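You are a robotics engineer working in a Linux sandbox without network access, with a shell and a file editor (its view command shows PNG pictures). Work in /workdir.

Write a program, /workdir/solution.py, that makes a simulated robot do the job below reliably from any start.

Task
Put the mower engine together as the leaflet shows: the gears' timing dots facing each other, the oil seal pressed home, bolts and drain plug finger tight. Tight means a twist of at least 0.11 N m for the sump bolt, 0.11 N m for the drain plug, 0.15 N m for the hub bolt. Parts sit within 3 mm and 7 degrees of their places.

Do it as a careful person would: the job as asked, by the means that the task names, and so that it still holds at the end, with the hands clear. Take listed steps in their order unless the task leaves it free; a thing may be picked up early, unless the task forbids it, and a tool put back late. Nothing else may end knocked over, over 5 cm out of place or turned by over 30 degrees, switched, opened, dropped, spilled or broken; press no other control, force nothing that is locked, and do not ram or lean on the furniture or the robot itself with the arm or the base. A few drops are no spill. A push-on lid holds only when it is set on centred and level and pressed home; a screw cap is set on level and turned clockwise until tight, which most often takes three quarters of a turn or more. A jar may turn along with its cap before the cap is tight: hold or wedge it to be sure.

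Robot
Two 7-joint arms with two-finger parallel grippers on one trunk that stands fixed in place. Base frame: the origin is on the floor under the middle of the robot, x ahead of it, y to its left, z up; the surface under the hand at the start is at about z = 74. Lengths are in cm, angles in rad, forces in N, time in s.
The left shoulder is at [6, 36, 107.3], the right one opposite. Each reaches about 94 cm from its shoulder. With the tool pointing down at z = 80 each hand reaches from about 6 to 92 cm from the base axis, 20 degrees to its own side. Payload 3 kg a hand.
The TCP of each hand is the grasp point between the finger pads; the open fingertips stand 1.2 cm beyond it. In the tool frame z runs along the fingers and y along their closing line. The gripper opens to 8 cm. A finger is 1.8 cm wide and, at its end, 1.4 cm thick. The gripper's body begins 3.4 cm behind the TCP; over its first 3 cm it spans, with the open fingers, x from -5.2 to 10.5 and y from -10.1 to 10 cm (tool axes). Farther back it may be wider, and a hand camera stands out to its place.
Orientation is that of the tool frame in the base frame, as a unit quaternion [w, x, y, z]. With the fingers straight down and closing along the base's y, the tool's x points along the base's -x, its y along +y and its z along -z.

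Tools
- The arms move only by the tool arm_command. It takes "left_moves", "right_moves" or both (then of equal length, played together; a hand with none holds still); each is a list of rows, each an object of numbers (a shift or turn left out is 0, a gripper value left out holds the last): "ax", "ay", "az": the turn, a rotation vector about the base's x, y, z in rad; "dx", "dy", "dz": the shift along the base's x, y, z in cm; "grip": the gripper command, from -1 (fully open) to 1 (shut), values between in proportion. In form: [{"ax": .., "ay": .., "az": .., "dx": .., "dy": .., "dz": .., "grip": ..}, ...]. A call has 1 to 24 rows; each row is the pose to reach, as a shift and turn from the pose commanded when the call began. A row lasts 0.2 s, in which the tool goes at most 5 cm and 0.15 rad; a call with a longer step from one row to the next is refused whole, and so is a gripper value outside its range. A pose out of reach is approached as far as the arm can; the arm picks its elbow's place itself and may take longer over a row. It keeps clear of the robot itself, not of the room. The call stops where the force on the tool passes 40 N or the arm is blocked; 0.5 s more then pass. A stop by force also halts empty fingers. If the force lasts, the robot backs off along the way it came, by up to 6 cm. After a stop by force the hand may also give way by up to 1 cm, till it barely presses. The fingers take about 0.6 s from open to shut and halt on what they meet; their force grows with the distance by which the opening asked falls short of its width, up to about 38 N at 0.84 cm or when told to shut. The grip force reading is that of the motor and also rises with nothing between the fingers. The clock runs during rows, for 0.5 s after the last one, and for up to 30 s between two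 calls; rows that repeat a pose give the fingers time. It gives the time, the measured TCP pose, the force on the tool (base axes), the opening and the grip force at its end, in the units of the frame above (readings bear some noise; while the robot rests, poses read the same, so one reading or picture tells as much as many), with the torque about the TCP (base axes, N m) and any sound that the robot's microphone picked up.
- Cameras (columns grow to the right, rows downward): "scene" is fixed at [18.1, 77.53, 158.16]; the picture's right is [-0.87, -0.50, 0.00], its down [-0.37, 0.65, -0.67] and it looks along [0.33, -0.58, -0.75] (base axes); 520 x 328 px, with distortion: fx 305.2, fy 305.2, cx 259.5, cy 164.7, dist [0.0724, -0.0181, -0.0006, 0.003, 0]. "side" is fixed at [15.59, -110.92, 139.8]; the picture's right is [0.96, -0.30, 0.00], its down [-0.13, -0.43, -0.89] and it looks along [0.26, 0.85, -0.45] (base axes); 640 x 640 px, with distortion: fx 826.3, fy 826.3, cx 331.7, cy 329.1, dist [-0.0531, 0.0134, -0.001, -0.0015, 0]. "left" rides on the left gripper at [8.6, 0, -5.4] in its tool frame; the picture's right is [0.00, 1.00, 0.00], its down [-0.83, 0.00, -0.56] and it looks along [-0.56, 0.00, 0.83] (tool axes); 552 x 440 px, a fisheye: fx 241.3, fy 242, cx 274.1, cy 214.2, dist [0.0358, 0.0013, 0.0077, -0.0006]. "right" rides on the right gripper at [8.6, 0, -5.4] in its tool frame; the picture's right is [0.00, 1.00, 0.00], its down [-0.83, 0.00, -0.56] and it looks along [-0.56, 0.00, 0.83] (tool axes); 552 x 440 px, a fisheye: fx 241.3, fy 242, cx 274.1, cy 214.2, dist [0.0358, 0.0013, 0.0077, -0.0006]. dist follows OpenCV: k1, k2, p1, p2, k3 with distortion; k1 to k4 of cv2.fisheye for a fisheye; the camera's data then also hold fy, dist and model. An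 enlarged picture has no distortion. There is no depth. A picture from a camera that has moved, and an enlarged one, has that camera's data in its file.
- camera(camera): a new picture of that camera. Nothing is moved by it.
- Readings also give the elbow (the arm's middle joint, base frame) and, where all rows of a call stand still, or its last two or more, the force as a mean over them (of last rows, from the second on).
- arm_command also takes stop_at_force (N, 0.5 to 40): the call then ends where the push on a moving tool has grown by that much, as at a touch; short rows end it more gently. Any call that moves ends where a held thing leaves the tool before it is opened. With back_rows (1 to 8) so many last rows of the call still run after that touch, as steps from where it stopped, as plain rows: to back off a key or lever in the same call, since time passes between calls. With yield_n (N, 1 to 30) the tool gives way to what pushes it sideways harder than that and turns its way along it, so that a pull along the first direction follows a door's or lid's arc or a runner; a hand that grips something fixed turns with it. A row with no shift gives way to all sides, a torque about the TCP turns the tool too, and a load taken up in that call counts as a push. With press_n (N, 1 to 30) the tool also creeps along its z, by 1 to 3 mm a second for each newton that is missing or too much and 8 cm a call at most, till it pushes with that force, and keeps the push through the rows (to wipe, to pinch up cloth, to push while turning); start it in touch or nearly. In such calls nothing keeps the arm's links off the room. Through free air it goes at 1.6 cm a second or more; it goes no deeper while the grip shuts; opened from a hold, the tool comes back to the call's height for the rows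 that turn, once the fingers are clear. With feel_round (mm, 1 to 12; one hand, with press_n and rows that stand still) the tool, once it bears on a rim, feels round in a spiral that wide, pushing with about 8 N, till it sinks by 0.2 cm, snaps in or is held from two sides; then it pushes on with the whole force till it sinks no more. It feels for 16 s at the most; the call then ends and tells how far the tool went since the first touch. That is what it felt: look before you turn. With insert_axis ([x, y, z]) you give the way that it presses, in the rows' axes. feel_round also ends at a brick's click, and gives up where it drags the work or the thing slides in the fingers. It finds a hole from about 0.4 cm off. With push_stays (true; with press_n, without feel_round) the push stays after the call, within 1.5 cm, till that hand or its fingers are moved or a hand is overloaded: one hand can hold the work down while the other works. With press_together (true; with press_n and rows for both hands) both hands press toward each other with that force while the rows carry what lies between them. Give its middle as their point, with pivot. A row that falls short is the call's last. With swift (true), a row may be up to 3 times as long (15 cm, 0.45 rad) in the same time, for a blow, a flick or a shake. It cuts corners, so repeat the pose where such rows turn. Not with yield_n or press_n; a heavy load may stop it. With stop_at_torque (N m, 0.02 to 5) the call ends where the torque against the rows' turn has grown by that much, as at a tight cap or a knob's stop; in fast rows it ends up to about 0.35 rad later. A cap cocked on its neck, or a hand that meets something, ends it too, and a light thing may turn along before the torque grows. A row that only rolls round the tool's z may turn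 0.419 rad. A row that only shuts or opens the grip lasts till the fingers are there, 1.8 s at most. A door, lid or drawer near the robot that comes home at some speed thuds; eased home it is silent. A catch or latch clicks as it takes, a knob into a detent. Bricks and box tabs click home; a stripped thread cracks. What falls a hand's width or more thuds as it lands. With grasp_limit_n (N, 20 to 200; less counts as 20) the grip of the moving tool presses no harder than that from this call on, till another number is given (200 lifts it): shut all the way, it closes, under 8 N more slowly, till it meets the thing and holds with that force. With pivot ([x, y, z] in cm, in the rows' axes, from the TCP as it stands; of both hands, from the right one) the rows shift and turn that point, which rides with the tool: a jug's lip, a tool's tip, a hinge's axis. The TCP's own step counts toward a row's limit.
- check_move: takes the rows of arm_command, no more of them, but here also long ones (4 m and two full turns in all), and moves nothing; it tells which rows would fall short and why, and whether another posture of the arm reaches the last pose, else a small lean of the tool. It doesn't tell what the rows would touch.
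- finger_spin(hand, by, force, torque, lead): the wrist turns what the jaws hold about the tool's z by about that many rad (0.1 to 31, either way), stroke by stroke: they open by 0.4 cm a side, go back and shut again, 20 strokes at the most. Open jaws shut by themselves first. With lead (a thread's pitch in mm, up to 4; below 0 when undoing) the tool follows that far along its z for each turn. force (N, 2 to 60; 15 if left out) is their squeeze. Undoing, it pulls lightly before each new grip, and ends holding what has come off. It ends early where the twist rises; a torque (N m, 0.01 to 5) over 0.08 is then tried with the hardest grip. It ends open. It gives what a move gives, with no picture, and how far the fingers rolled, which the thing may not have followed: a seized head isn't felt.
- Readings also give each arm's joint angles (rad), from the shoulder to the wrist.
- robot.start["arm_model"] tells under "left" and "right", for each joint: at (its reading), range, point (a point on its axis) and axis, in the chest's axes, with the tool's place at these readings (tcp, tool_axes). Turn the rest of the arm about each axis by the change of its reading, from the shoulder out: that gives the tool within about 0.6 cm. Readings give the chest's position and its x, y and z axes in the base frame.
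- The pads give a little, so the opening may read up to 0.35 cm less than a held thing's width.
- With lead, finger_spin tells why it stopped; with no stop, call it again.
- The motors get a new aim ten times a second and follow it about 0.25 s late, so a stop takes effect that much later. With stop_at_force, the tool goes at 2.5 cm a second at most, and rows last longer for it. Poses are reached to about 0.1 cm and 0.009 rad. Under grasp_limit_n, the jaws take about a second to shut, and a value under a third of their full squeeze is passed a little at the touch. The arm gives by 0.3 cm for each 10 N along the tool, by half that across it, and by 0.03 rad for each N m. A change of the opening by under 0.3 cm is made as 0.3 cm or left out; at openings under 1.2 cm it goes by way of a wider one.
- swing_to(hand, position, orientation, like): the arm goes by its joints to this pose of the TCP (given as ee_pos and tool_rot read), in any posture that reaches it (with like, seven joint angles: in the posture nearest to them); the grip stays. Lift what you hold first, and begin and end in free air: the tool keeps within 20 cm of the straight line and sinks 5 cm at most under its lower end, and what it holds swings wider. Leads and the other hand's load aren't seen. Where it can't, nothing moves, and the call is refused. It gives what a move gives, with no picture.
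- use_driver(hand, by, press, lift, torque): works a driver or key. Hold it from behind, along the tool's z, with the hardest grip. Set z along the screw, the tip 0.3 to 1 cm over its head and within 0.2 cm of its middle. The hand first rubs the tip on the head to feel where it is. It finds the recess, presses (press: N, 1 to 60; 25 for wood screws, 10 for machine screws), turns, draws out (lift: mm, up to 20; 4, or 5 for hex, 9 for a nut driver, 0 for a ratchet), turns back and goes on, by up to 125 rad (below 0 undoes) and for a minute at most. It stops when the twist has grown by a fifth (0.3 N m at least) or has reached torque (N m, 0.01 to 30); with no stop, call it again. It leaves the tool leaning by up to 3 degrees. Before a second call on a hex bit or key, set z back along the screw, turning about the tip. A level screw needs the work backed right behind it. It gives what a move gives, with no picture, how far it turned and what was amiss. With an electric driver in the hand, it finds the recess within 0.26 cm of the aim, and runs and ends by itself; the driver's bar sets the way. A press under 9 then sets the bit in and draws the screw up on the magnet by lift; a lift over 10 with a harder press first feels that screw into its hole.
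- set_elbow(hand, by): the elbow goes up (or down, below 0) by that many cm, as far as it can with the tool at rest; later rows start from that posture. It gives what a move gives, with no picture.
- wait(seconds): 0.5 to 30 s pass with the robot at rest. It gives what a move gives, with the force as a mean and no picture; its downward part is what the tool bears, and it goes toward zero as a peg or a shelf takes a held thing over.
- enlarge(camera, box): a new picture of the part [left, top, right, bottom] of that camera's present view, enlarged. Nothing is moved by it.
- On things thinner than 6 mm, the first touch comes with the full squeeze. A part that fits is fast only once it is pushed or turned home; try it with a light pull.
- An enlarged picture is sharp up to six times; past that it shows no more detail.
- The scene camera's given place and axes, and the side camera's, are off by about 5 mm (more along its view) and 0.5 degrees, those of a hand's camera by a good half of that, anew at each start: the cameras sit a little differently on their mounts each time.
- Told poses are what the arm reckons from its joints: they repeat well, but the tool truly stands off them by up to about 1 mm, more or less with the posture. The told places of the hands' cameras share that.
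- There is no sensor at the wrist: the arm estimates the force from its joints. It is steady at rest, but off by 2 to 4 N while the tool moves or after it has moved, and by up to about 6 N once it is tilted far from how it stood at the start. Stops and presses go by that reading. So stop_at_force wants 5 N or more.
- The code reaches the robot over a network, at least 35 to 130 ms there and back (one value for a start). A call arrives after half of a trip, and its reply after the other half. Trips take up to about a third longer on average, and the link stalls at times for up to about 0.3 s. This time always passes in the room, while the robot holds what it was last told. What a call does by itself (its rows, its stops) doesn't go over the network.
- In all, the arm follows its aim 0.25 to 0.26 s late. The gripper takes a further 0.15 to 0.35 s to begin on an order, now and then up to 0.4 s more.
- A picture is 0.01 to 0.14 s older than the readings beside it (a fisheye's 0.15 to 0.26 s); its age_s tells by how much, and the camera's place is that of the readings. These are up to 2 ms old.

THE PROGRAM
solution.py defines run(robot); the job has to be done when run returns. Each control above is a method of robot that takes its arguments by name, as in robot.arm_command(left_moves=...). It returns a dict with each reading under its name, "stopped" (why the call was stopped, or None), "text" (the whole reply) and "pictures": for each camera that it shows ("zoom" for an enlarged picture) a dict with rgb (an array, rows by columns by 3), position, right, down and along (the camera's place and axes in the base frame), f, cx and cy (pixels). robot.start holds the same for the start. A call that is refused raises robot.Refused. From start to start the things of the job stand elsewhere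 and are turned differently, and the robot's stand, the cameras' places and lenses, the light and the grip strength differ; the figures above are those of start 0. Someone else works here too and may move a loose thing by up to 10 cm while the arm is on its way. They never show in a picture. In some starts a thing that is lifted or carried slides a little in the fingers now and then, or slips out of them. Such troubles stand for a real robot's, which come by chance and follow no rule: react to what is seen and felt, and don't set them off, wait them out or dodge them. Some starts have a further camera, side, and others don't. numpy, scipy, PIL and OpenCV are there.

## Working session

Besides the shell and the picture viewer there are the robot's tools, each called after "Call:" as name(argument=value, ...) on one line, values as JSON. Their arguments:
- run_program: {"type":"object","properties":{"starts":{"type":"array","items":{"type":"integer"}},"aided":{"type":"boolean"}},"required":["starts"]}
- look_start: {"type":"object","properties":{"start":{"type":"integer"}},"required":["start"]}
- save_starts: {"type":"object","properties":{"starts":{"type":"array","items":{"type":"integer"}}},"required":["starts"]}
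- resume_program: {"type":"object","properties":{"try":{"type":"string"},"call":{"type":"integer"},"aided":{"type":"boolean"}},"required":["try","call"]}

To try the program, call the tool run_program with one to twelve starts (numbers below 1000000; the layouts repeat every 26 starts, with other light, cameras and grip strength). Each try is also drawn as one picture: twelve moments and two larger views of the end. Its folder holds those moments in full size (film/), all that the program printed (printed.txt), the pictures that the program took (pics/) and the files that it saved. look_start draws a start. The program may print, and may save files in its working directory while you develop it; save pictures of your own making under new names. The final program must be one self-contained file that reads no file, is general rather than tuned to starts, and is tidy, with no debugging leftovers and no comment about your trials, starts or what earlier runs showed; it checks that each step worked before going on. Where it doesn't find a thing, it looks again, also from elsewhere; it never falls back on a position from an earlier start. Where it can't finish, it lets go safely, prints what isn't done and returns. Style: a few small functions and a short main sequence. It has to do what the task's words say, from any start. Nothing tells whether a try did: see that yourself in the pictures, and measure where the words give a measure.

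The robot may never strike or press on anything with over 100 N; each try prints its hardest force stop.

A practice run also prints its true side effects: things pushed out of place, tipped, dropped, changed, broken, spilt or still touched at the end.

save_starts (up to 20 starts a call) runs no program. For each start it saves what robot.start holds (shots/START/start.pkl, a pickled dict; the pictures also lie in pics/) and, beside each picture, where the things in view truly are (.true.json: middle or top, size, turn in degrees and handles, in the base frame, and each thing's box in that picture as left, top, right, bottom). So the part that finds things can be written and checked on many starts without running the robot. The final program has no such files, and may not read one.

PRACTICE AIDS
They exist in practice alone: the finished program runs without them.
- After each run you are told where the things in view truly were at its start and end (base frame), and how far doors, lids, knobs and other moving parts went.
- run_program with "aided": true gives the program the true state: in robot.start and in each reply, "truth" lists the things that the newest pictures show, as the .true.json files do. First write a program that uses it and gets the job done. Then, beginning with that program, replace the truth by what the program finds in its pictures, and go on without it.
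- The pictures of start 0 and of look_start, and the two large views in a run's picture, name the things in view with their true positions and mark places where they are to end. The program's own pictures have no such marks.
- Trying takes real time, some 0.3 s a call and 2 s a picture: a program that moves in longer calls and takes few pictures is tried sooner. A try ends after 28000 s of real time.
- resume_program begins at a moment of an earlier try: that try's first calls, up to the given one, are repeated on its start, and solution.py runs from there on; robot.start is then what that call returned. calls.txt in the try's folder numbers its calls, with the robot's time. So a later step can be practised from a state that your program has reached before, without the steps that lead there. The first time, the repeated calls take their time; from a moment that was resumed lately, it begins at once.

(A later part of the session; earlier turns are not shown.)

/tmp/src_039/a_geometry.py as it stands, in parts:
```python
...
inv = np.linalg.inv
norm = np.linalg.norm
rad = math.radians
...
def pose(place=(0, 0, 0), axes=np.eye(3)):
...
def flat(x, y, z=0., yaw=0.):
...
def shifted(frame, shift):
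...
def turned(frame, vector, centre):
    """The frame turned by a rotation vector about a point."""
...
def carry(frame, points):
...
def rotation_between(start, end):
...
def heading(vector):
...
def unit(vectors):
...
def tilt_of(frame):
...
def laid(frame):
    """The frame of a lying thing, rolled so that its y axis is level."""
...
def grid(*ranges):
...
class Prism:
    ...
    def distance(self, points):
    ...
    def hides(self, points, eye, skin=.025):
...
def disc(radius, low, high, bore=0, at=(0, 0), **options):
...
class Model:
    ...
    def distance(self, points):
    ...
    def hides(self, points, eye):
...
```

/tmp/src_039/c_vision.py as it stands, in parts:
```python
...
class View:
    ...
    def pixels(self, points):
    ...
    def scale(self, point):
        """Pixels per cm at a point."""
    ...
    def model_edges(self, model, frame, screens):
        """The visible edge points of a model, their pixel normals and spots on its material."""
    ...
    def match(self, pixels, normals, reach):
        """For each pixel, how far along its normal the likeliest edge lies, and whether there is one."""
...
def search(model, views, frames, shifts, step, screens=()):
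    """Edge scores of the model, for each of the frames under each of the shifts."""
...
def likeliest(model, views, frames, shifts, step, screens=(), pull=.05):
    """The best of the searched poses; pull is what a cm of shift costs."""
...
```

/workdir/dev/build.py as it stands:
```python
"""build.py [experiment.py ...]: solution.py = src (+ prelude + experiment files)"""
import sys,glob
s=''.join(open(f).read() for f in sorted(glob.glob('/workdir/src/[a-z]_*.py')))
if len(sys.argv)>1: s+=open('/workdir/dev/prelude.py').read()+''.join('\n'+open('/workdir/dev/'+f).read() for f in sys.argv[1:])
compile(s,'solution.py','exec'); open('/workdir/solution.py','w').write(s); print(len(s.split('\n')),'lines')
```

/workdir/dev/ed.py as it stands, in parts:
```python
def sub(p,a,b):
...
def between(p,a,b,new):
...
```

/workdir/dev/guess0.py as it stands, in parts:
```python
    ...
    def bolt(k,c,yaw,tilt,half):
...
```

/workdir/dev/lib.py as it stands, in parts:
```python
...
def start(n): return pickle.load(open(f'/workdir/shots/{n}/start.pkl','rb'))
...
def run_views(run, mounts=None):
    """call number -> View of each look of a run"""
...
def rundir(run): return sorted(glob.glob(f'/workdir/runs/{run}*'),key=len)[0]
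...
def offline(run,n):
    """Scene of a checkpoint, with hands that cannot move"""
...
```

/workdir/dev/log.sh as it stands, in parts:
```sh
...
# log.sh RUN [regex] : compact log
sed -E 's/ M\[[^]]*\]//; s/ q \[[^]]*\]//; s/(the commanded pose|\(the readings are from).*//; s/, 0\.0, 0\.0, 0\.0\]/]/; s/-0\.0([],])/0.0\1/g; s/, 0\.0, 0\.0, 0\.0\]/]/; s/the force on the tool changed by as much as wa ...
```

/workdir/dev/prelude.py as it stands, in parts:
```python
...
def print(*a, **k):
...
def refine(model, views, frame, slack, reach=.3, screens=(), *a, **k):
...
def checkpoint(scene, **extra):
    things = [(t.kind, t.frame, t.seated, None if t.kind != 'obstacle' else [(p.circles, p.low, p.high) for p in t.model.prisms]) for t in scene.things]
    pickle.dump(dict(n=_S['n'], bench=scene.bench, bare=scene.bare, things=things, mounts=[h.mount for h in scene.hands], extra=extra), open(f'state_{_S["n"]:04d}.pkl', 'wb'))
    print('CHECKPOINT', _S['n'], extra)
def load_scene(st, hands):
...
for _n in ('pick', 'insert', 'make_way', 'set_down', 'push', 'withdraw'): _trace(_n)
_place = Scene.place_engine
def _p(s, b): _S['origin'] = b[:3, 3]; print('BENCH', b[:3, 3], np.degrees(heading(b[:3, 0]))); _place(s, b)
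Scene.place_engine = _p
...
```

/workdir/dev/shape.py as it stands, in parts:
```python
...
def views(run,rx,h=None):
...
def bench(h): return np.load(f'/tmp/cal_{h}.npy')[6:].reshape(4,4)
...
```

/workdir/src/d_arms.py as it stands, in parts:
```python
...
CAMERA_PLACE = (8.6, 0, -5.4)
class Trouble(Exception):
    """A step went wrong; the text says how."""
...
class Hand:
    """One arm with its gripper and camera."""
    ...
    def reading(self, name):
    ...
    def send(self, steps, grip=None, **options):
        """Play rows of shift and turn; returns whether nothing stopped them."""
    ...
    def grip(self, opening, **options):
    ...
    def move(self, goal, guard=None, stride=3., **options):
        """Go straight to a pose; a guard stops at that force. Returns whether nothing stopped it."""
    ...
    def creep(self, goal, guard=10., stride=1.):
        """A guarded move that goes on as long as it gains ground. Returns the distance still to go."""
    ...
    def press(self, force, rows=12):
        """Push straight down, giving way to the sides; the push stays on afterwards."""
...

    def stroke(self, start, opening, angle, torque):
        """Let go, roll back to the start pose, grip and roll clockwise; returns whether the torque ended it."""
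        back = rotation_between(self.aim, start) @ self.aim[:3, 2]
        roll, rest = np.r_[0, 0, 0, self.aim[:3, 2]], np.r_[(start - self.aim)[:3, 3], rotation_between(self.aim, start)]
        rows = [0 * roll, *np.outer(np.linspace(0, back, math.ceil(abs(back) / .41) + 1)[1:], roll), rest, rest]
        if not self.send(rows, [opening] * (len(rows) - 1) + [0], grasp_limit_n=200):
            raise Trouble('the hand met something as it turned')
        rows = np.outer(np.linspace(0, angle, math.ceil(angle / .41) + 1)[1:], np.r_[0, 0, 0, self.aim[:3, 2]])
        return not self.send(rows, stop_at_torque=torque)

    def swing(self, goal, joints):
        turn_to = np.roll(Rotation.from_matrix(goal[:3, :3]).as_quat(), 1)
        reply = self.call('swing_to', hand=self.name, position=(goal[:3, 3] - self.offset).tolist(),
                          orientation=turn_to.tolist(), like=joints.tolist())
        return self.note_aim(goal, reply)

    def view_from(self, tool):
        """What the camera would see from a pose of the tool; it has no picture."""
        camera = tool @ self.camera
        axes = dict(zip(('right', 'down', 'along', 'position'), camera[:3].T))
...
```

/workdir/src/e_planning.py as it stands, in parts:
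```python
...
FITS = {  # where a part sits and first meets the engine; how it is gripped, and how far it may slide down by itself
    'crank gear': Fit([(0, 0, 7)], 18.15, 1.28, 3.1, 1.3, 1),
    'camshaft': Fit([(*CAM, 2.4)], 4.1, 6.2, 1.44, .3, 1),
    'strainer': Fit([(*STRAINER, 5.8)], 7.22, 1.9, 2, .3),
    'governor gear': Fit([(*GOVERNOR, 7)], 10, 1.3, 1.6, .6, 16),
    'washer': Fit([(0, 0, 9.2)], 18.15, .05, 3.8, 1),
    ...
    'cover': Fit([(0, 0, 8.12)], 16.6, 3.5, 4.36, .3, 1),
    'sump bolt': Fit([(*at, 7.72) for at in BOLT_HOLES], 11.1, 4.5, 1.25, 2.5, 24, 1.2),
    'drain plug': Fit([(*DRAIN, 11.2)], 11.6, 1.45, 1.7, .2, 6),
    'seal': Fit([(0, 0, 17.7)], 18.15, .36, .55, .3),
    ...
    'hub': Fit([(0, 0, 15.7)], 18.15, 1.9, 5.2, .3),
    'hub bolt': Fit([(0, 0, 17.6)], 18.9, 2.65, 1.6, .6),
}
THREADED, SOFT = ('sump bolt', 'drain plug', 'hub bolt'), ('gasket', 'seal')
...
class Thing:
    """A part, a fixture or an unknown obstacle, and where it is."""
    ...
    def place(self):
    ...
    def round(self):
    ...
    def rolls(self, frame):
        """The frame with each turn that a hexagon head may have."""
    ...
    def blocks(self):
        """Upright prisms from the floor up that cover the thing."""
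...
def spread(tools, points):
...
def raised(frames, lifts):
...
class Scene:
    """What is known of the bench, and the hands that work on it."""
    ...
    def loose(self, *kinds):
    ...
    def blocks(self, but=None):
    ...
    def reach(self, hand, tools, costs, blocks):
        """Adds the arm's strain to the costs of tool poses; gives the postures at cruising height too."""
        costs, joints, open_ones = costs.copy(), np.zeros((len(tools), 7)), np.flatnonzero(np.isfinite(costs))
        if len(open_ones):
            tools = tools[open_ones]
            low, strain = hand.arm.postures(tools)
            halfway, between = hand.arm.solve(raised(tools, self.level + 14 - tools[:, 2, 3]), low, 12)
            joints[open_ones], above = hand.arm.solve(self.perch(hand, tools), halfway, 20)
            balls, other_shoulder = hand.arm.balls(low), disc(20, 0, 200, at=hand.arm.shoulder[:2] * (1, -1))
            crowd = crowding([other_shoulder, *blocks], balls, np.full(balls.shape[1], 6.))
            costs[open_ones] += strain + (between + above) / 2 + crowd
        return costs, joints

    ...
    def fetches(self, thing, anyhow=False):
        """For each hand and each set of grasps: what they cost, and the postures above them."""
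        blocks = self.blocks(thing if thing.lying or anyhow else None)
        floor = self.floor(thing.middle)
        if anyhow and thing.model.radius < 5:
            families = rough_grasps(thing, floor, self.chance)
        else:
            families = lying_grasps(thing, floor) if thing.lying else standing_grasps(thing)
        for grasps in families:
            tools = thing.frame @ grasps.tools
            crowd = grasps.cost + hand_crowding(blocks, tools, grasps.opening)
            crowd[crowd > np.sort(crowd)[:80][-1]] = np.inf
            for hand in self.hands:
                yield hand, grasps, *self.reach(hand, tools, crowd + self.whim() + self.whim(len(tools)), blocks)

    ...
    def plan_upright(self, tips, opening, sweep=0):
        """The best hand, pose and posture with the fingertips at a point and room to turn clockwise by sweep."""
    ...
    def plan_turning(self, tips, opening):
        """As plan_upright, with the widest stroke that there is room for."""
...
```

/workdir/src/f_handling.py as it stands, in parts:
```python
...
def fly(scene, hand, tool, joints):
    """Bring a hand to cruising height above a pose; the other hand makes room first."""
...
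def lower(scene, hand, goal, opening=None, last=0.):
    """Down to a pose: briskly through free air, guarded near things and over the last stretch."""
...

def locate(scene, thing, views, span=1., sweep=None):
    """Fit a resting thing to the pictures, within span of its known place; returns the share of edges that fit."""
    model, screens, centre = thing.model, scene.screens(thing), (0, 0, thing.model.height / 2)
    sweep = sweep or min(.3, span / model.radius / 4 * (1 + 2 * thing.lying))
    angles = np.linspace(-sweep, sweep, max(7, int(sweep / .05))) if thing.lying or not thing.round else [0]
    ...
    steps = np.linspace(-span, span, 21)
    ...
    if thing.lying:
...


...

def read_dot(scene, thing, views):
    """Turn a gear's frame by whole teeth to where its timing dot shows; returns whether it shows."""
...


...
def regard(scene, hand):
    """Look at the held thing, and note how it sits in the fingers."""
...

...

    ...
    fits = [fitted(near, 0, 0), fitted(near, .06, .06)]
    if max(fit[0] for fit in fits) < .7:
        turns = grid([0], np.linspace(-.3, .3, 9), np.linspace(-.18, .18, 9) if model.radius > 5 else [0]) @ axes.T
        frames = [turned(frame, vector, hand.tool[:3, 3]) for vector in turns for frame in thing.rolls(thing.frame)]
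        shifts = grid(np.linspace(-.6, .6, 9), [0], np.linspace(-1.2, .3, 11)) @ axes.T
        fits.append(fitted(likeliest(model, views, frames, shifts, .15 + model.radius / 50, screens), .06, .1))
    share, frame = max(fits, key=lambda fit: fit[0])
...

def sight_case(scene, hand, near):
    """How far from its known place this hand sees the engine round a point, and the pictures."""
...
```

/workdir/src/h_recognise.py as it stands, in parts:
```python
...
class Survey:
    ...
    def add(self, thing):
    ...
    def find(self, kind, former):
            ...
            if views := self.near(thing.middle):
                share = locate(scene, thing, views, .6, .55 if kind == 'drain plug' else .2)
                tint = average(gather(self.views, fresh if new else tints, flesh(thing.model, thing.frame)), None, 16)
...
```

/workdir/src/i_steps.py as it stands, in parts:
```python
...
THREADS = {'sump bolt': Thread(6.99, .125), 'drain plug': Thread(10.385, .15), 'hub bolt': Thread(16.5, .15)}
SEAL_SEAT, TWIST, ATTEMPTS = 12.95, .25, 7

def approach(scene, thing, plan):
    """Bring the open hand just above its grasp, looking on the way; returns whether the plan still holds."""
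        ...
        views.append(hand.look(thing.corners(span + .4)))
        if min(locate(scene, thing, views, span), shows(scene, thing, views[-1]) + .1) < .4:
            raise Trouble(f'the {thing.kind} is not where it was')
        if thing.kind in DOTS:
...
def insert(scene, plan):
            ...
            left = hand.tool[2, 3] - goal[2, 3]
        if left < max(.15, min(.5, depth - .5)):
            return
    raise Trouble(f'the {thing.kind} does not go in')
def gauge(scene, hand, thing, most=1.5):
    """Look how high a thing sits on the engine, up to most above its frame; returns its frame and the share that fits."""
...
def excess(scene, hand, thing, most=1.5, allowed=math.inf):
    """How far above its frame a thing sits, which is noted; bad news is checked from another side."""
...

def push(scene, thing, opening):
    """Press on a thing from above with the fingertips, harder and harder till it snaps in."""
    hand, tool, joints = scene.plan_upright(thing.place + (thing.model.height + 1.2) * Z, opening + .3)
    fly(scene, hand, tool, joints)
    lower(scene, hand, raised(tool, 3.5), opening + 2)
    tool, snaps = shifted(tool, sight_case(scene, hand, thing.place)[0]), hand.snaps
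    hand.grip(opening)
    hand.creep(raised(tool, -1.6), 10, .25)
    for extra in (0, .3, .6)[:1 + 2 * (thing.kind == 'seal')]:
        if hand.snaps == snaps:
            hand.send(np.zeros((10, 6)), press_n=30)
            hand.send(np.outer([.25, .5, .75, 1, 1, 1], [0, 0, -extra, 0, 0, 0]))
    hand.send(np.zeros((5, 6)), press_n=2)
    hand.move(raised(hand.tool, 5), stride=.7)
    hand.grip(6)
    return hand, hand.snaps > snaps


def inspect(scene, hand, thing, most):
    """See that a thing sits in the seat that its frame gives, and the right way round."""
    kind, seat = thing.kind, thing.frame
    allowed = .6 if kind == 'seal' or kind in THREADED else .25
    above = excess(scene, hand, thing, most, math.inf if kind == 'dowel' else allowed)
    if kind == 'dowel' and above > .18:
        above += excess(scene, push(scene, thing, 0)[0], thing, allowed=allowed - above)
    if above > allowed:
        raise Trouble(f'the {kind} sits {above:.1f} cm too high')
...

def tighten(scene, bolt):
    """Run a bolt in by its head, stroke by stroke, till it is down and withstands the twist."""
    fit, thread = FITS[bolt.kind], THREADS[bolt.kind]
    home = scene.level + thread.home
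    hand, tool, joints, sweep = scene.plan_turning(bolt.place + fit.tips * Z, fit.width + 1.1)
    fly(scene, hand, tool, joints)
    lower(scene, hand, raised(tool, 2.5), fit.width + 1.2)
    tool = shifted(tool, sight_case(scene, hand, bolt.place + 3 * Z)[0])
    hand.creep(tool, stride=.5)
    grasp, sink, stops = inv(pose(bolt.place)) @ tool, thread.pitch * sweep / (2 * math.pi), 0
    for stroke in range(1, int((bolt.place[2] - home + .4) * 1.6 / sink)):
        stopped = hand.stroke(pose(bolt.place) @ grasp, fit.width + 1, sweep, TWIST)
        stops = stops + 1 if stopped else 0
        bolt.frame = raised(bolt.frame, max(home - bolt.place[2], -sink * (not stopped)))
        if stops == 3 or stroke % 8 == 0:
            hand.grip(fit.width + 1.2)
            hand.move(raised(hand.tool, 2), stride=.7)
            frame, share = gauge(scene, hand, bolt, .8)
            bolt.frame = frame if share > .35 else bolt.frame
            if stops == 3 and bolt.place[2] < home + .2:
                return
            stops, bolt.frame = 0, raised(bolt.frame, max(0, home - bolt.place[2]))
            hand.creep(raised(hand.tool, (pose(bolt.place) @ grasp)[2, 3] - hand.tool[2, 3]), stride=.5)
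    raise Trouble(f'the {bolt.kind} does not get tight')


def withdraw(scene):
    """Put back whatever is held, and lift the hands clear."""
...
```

View /tmp/m.png

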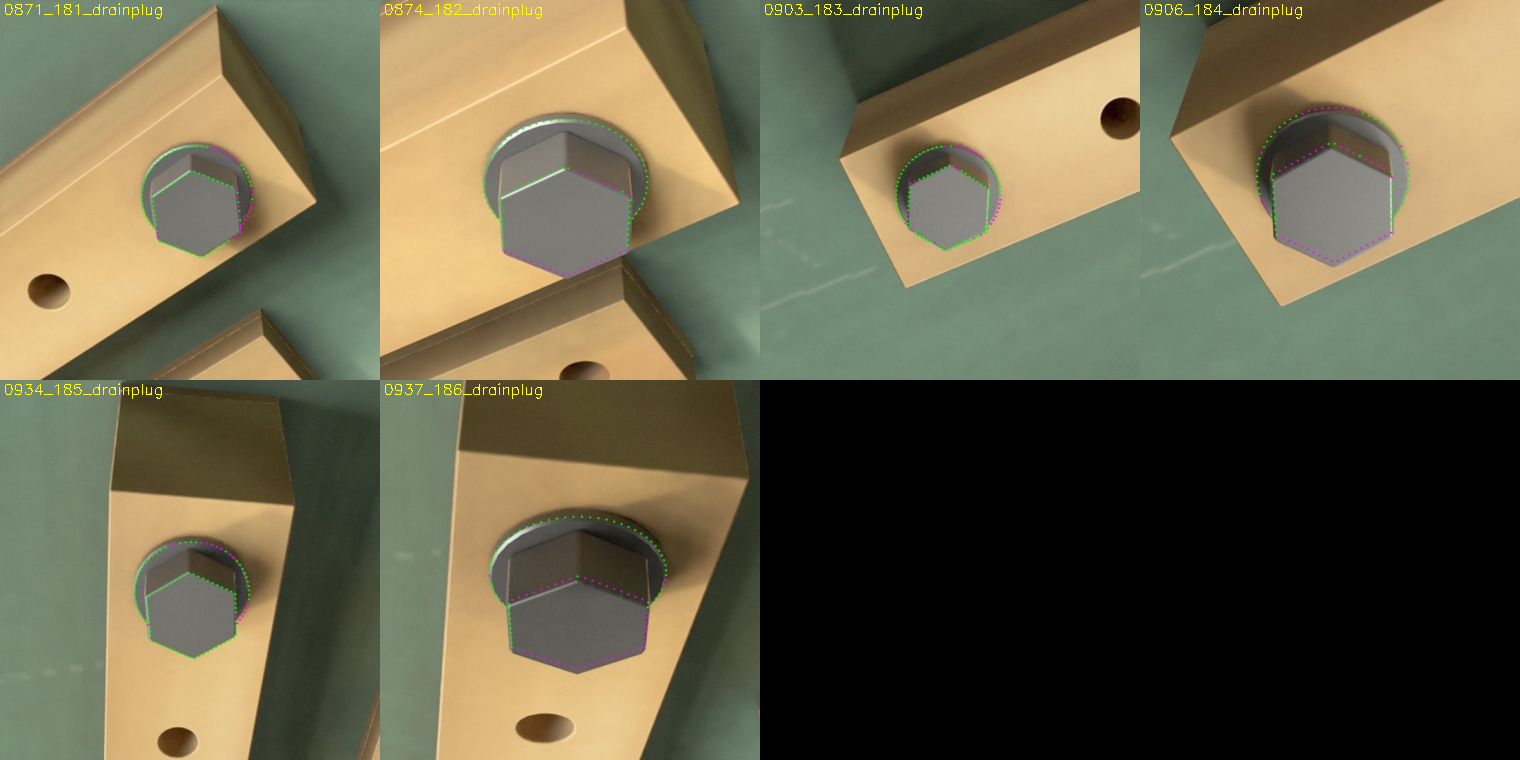

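```bash
cd /workdir; cat > /tmp/e.py <<'EOF'
from ed import *
f='e_planning.py'
sub(f, "11.1, 4.5, 1.25, 2.5,", "11.1, 4.58, 1.25, 2.5,")
sub(f, "11.6, 1.45, 1.7, .2, 6)", "11.6, 1.62, 1.7, .2, 6)")
sub(f, "18.9, 2.65, 1.6, .6)", "18.9, 2.76, 1.6, .6)")
sub(f, "disc(20, 0, 200,", "disc(23, 0, 200,")
sub(f, '''        floor = self.floor(thing.middle)
''', '''        floor, others = self.floor(thing.middle), self.blocks(thing)
''')
sub(f, "        blocks = self.blocks(thing if thing.lying or anyhow else None)\n        floor, others = self.floor(thing.middle), self.blocks(thing)\n", "        floor, others = self.floor(thing.middle), self.blocks(thing)\n        blocks = others if thing.lying or anyhow else self.blocks()\n        screens = [block for block in others if 0 < block.distance(thing.middle) < 9 and block.high > thing.middle[2] + 2]\n")
sub(f, "            crowd[crowd > np.sort(crowd)[:80][-1]] = np.inf\n", "            eyes = spread(raised(tools, 3.5), np.array([CAMERA_PLACE]))[:, 0]\n            crowd += 2 * np.any([block.hides(eyes, thing.middle) for block in screens], 0)\n            crowd[crowd > np.sort(crowd)[:80][-1]] = np.inf\n")
f='d_arms.py'
between(f, "    def stroke(", "    def swing(", '''    def stroke(self, start, opening, angle, torque):
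        """Let go, roll back to the start pose, grip and roll clockwise; returns the angle that a torque stop left over."""
        back = rotation_between(self.aim, start) @ self.aim[:3, 2]
        roll, rest = np.r_[0, 0, 0, self.aim[:3, 2]], np.r_[(start - self.aim)[:3, 3], rotation_between(self.aim, start)]
        rows = [0 * roll, *np.outer(np.linspace(0, back, math.ceil(abs(back) / .41) + 1)[1:], roll), rest, rest]
        if not self.send(rows, [opening] * (len(rows) - 1) + [0], grasp_limit_n=200):
            raise Trouble('the hand met something as it turned')
        rows = np.outer(np.linspace(0, angle, math.ceil(angle / .41) + 1)[1:], np.r_[0, 0, 0, self.aim[:3, 2]])
        self.send(rows, stop_at_torque=torque)
        return angle - rotation_between(start, self.aim) @ start[:3, 2]

    def twist(self, opening, angle):
        """Grip, roll a little clockwise, hold and let go; returns the torque that the thing withstood."""
        self.send(np.outer([0, 0, .5, 1, 1, 1], np.r_[0, 0, 0, angle * self.aim[:3, 2]]), 0)
        held = self.reading('ft_torque')
        self.grip(opening)
        return (self.reading('ft_torque') - held) @ self.aim[:3, 2]

''')
f='f_handling.py'
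between(f, "def locate(", "def read_dot(", '''def leanings(model, frame, floor):
    """The frame of a lying thing with one end or the other propped up."""
    middle, skin = carry(frame, model.height / 2 * Z), model.skin(.5)
    frames = np.array([turned(frame, pitch * laid(frame)[:3, 1], middle) for pitch in np.linspace(-.6, .6, 13)])
    return raised(frames, floor - spread(frames, skin)[..., 2].min(1))


def fit_lying(model, views, frame, floor, reach, screens):
    """Refine the frame of a lying thing, flat on the floor if that fits about as well."""
    axes, centre, spin = laid(frame)[:3, [2, 1, 0]], model.height / 2 * Z, .08 * (len(model.prisms[-1].circles) > 1)
    rest = flat(0, 0, floor, heading(frame[:3, 2])) @ model.on_side @ inv(laid(frame)) @ frame
    rest = shifted(rest, (carry(frame, centre) - carry(rest, centre)) * [1, 1, 0])
    frame, share = refine(model, views, frame, (.2, .2, .15, spin, .05, .05), reach, screens, axes, centre)
    rest, other = refine(model, views, rest, (.2, .2, .01, spin, 0, .05), reach + .1, screens, axes, centre)
    return laid(rest if other > share - .06 else frame), max(share, other)


def locate(scene, thing, views, span=1., sweep=None, propped=True):
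    """Fit a resting thing to the pictures, within span of its known place; returns the share of edges that fit."""
    model, screens, floor = thing.model, scene.screens(thing), scene.floor(thing.middle)
    sweep = sweep or min(.3, span / model.radius / 4 * (1 + 2 * thing.lying))
    angles = np.linspace(-sweep, sweep, max(7, int(sweep / .05))) if thing.lying or not thing.round else [0]
    frames = [turned(thing.frame, angle * Z, thing.middle) for angle in angles]
    steps, reach = np.linspace(-span, span, 21), max(.12, span / 6)
    starts = [likeliest(model, views, frames, grid(steps, steps, [0]), span / 10, screens, .03 / span)]
    if thing.lying and propped:
        frames = [turned(frame, angle * Z, thing.middle) for frame in leanings(model, starts[0], floor) for angle in (-.08, 0, .08)]
        starts.append(likeliest(model, views, frames, grid(*[np.linspace(-1, 1, 17)] * 2, [0]), .12, screens, .02))
    fits = []
    for handicap, frame in zip((0, .04), starts):
        if thing.kind in THREADED:
            frame = likeliest(model, views, thing.rolls(frame), grid(*[steps[9:12]] * 2, [0]), span / 10, screens)
        frame, share = (fit_lying(model, views, frame, floor, reach, screens) if thing.lying else
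                        refine(model, views, frame, (.2, .2, .05, 0, 0, .08 * (not thing.round)), reach, screens))
        fits.append((share - handicap, frame))
    share, frame = max(fits, key=lambda fit: fit[0])
    thing.frame = frame if share > .35 else thing.frame
    return share


def shows(scene, thing, view):
    """The share of a thing's edges that a picture has where they are expected; None if the thing is hidden."""
    points, normals, _ = view.model_edges(thing.model, thing.frame, scene.screens(thing))
    if len(points) > 20:
        return view.match(view.pixels(points), normals, max(2., .1 * view.scale(thing.place)))[1].mean()
    return None


''')
sub(f, '''    if max(fit[0] for fit in fits) < .7:
        turns = grid([0], np.linspace(-.3, .3, 9),''', '''    if max(fit[0] for fit in fits) < .7 or model.height > 3 * model.radius:
        turns = grid([0], np.linspace(-.6, .6, 17),''')
sub(f, "screens), .06, .1))", "screens), .06, .07))")
sub('h_recognise.py', "share = locate(scene, thing, views, .6, .55 if kind == 'drain plug' else .2)", "share = locate(scene, thing, views, .6, .55 if kind == 'drain plug' else .2, False)")
f='i_steps.py'
sub(f, "        if min(locate(scene, thing, views, span), shows(scene, thing, views[-1]) + .1) < .4:\n", "        if shows(scene, thing, views[-1]) is None:\n            continue\n        if locate(scene, thing, views, span) < .4 or (shows(scene, thing, views[-1]) or 0) < .3:\n")
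sub(f, "        if left < max(.15, min(.5, depth - .5)):\n", "        if left < max(.15, min(.5, depth - .5)) and norm((hand.tool - goal)[:2, 3]) < .25:\n")
between(f, "def push(", "def inspect(", '''def push(scene, thing, opening):
    """Press on a thing from above with the fingertips; a seal harder and harder, till it snaps in."""
    hand, tool, joints = scene.plan_upright(thing.place + (thing.model.height + 1.2) * Z, opening + .3)
    fly(scene, hand, tool, joints)
    lower(scene, hand, raised(tool, 3.5), opening + 2)
    tool, snaps = shifted(tool, sight_case(scene, hand, thing.place)[0]), hand.snaps
    hand.grip(opening)
    hand.creep(raised(tool, -1.6), 10, .25)
    hand.press(15)
    for extra in (0, .25, .5)[:1 + 2 * (thing.kind == 'seal')]:
        if hand.snaps == snaps:
            hand.press(30)
            hand.send(np.outer([.25, .5, .75, 1, 1, 1], [0, 0, -extra, 0, 0, 0]))
    hand.press(2, 5)
    hand.move(raised(hand.tool, 5), stride=.7)
    hand.grip(6)
    return hand, hand.snaps > snaps


''')
sub(f, '''    above = excess(scene, hand, thing, most, math.inf if kind == 'dowel' else allowed)
    if kind == 'dowel' and above > .18:
        above += excess(scene, push(scene, thing, 0)[0], thing, allowed=allowed - above)
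''', '''    above = excess(scene, hand, thing, most, .8 if kind == 'dowel' else allowed)
    if kind == 'dowel' and above > .05:
        above += excess(scene, push(scene, thing, 0)[0], thing, allowed=allowed - above)
''')
between(f, "def tighten(", "def withdraw(", '''def tighten(scene, bolt):
    """Run a bolt in by its head, stroke by stroke, till it is down and withstands a firm twist."""
    fit, thread = FITS[bolt.kind], THREADS[bolt.kind]
    home, opening = scene.level + thread.home, fit.width + 1
    hand, tool, joints, sweep = scene.plan_turning(bolt.place + fit.tips * Z, opening + .1)
    fly(scene, hand, tool, joints)
    lower(scene, hand, raised(tool, 2.5), opening + .2)
    tool = shifted(tool, sight_case(scene, hand, bolt.place + 3 * Z)[0])
    hand.creep(tool, stride=.5)
    grasp, sink = inv(pose(bolt.place)) @ tool, thread.pitch * sweep / (2 * math.pi)
    for stroke in range(1, int((bolt.place[2] - home + .5) * 1.6 / sink)):
        left = hand.stroke(pose(bolt.place) @ grasp, opening, sweep, FIRM)
        firm = any(hand.twist(opening, .17) > FIRM for _ in range(int(left / .17)))
        bolt.frame = raised(bolt.frame, max(home - bolt.place[2], -sink))
        if firm or stroke % 8 == 0:
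            hand.grip(opening + .2)
            hand.move(raised(hand.tool, 2), stride=.7)
            frame, share = gauge(scene, hand, bolt, .8)
            bolt.frame = raised(frame, max(0, home - frame[2, 3])) if share > .35 else bolt.frame
            if firm and bolt.place[2] < home + .3:
                return
            hand.creep(raised(hand.tool, (pose(bolt.place) @ grasp)[2, 3] - hand.tool[2, 3]), stride=.5)
    raise Trouble(f'the {bolt.kind} does not get tight')


''')
sub(f, "SEAL_SEAT, TWIST, ATTEMPTS = 12.95, .25, 7", "SEAL_SEAT, FIRM, ATTEMPTS = 13., .22, 7")
p='/workdir/dev/prelude.py'
sub(p, "_place = Scene.place_engine\n", "_twist = Hand.twist\ndef _tw(s, *a):\n    r = _twist(s, *a); print(f'TWIST {r:.2f}'); return r\nHand.twist = _tw\n_place = Scene.place_engine\n")
sub('/workdir/dev/tq', "    m=re.search", "    if l.startswith('TWIST'): print('T'+l.split()[1],end=' ')\n    m=re.search")
EOF
dev/r /tmp/e.py; cat > dev/t_reg.py <<'EOF'
"""offline: locate / regard on logged pictures of bolts"""
from lib import *
def frame_of(line,sc):
    m=re.search(r'at \[(.*?)\] yaw (\S+) axis \[(.*?)\]',line); p=np.array(m[1].split(),float)+sc.bench[:3,3]; z=unit(np.array(m[3].split(),float))
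    x=np.array([math.cos(rad(float(m[2]))),math.sin(rad(float(m[2]))),0]); x=unit(x-z*(x@z)); return pose(p,np.c_[x,np.cross(z,x),z])
class H:
    def __init__(s,v,thing): s.tool,s.load,s.grasp,s.v=v.tool,thing,inv(thing.frame)@v.tool,v
    def look(s,*a): return s.v
for run in sys.argv[1:]:
    V=run_views(run); log=open(rundir(run)+'/log.txt').read().split('\n'); n=None; held=False; done=set()
    for l in log:
        if l.startswith('CHECKPOINT'): n=int(l.split()[1])
        if l.startswith('>> '): held=l.startswith('>> insert')
        m=re.match(r'  fit_(\d+)_\d+_(sumpbolt|hubbolt) share (\S+)',l)
        if held and m and int(m[1]) not in done and 'axis' in l:
            done.add(int(m[1])); sc=offline(run,n); t=Thing(m[2].replace('bolt',' bolt'),frame_of(l,sc)); t0=time.time()
            h=H(V[int(m[1])],t)
            try: regard(sc,h); print(run,m[1],m[3],'tilt',np.degrees(tilt_of(t.frame)).round(1),'tool',(180-np.degrees(tilt_of(h.tool))).round(),round(time.time()-t0,1))
            except Trouble as e: print(run,m[1],e)
            held=False
EOF
dev/r dev/t_reg.py 040_start9 040_start0 040_start12 041_start0
```

```text
040_start9 0452 0.85 tilt 14.7 tool 69.0 0.6
040_start9 0520 0.89 tilt 0.2 tool 69.0 0.6
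040_start9 0551 0.81 tilt 0.2 tool 43.0 0.6
040_start9 0610 0.89 tilt 0.1 tool 68.0 0.6
040_start0 0415 0.91 tilt 0.3 tool 68.0 0.5
040_start0 0446 0.81 tilt 0.2 tool 54.0 0.6
040_start0 0507 0.92 tilt 0.2 tool 68.0 0.6
040_start0 0561 0.89 tilt 0.1 tool 83.0 0.6
040_start12 0428 0.94 tilt 0.1 tool 69.0 0.6
040_start12 0461 0.88 tilt 0.2 tool 83.0 0.6
040_start12 0552 0.93 tilt 0.2 tool 83.0 0.6
040_start12 0608 0.88 tilt 0.1 tool 69.0 0.6Traceback (most recent call last):
  File "/workdir/dev/t_reg.py", line 16, in <module>
    done.add(int(m[1])); sc=offline(run,n); t=Thing(m[2].replace('bolt',' bolt'),frame_of(l,sc)); t0=time.time()
                            ~~~~~~~^^^^^^^
  File "/workdir/dev/lib.py", line 62, in offline
    st=state(run,n); start=pickle.load(open(rundir(run)+'/start.pkl','rb')); r=_FakeRobot(start); readings=dict(start)
                                       ~~~~^^^^^^^^^^^^^^^^^^^^^^^^^^^^^^^
FileNotFoundError: [Errno 2] No such file or directory: '/workdir/runs/041_start0/start.pkl'
```

```bash
cd /workdir; cat > dev/t_loc.py <<'EOF'
"""offline: replay the locate calls of each approach to a lying bolt"""
from lib import *
for run in sys.argv[1:]:
    V=run_views(run); log=open(rundir(run)+'/log.txt').read().split('\n'); n=None; cur=None
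    for l in log+['>> end']:
        if l.startswith('CHECKPOINT'): n=int(l.split()[1])
        if l.startswith('>> '):
            if cur and len(cur[2])==2:
                sc=offline(run,cur[0]); t=min(sc.loose(),key=lambda t:norm(t.middle-sc.bench[:3,3]-cur[1]))
                if norm(t.middle-sc.bench[:3,3]-cur[1])<.5:
                    vs=[]; t0=time.time(); out=[]
                    for c,span in zip(cur[2],(1.2,.3)):
                        vs.append(V[c]); s=locate(sc,t,vs,span); out.append((round(float(s),2),round(float(shows(sc,t,vs[-1])),2),float(np.degrees(tilt_of(t.frame)).round(1)),float((t.place[2]-sc.level).round(2))))
                    print(run,cur[2],out,round(time.time()-t0,1))
            m=re.match(r'>> approach.*bolt@\[(.*?)\]',l); cur=m and (n,np.array(m[1].split(','),float),[])
        m=re.match(r'  fit_(\d+)_',l)
        if m and cur and int(m[1]) not in cur[2]: cur[2].append(int(m[1]))
EOF
dev/r dev/t_loc.py 040_start9 040_start0 040_start12
```

```text
040_start9 [437, 440] [(0.87, 1.0, 100.4, 1.77), (0.81, 0.99, 100.0, 1.77)] 0.8
040_start9 [509, 511] [(0.91, 1.0, 83.5, 0.37), (0.88, 1.0, 83.5, 0.38)] 0.8
040_start9 [537, 539] [(0.78, 1.0, 83.5, 0.36), (0.79, 1.0, 83.5, 0.36)] 0.8
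040_start9 [567, 570] [(0.87, 0.98, 83.5, 0.36), (0.86, 0.95, 83.5, 0.37)] 0.8
040_start0 [400, 403] [(0.91, 1.0, 83.5, 0.36), (0.91, 1.0, 83.5, 0.35)] 0.7
040_start0 [431, 434] [(0.86, 1.0, 83.5, 0.37), (0.83, 1.0, 83.5, 0.37)] 0.8
040_start0 [468, 471] [(0.88, 1.0, 83.5, 0.36), (0.89, 1.0, 83.5, 0.37)] 0.8
040_start0 [523, 526] [(0.87, 1.0, 83.5, 0.36), (0.86, 1.0, 83.5, 0.35)] 0.9
040_start12 [414, 417] [(0.93, 1.0, 83.5, 0.36), (0.9, 1.0, 83.5, 0.35)] 0.9
040_start12 [444, 447] [(0.91, 1.0, 83.5, 0.37), (0.87, 1.0, 83.5, 0.38)] 0.8
040_start12 [477, 480] [(0.83, 0.98, 83.5, 0.36), (0.76, 0.93, 83.5, 0.36)] 0.9
040_start12 [512, 515] [(0.88, 1.0, 83.5, 0.36), (0.86, 1.0, 83.5, 0.37)] 1.0
040_start12 [568, 571] [(0.92, 1.0, 83.5, 0.36), (0.89, 1.0, 83.5, 0.38)] 0.9
```

```bash
cd /workdir && ls && wc -l src/*.py && cat dev/full.py && python3 dev/build.py full.py && wc solution.py
```

```text
dev
pics
runs
shots
solution.py
src
start0
  246 src/a_geometry.py
   80 src/b_models.py
  199 src/c_vision.py
  196 src/d_arms.py
  369 src/e_planning.py
  178 src/f_handling.py
  121 src/g_survey.py
  207 src/h_recognise.py
  258 src/i_steps.py
   35 src/z_main.py
 1889 total
ATTEMPTS = 3
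2022 lines
  2021  12890 106124 solution.py
```

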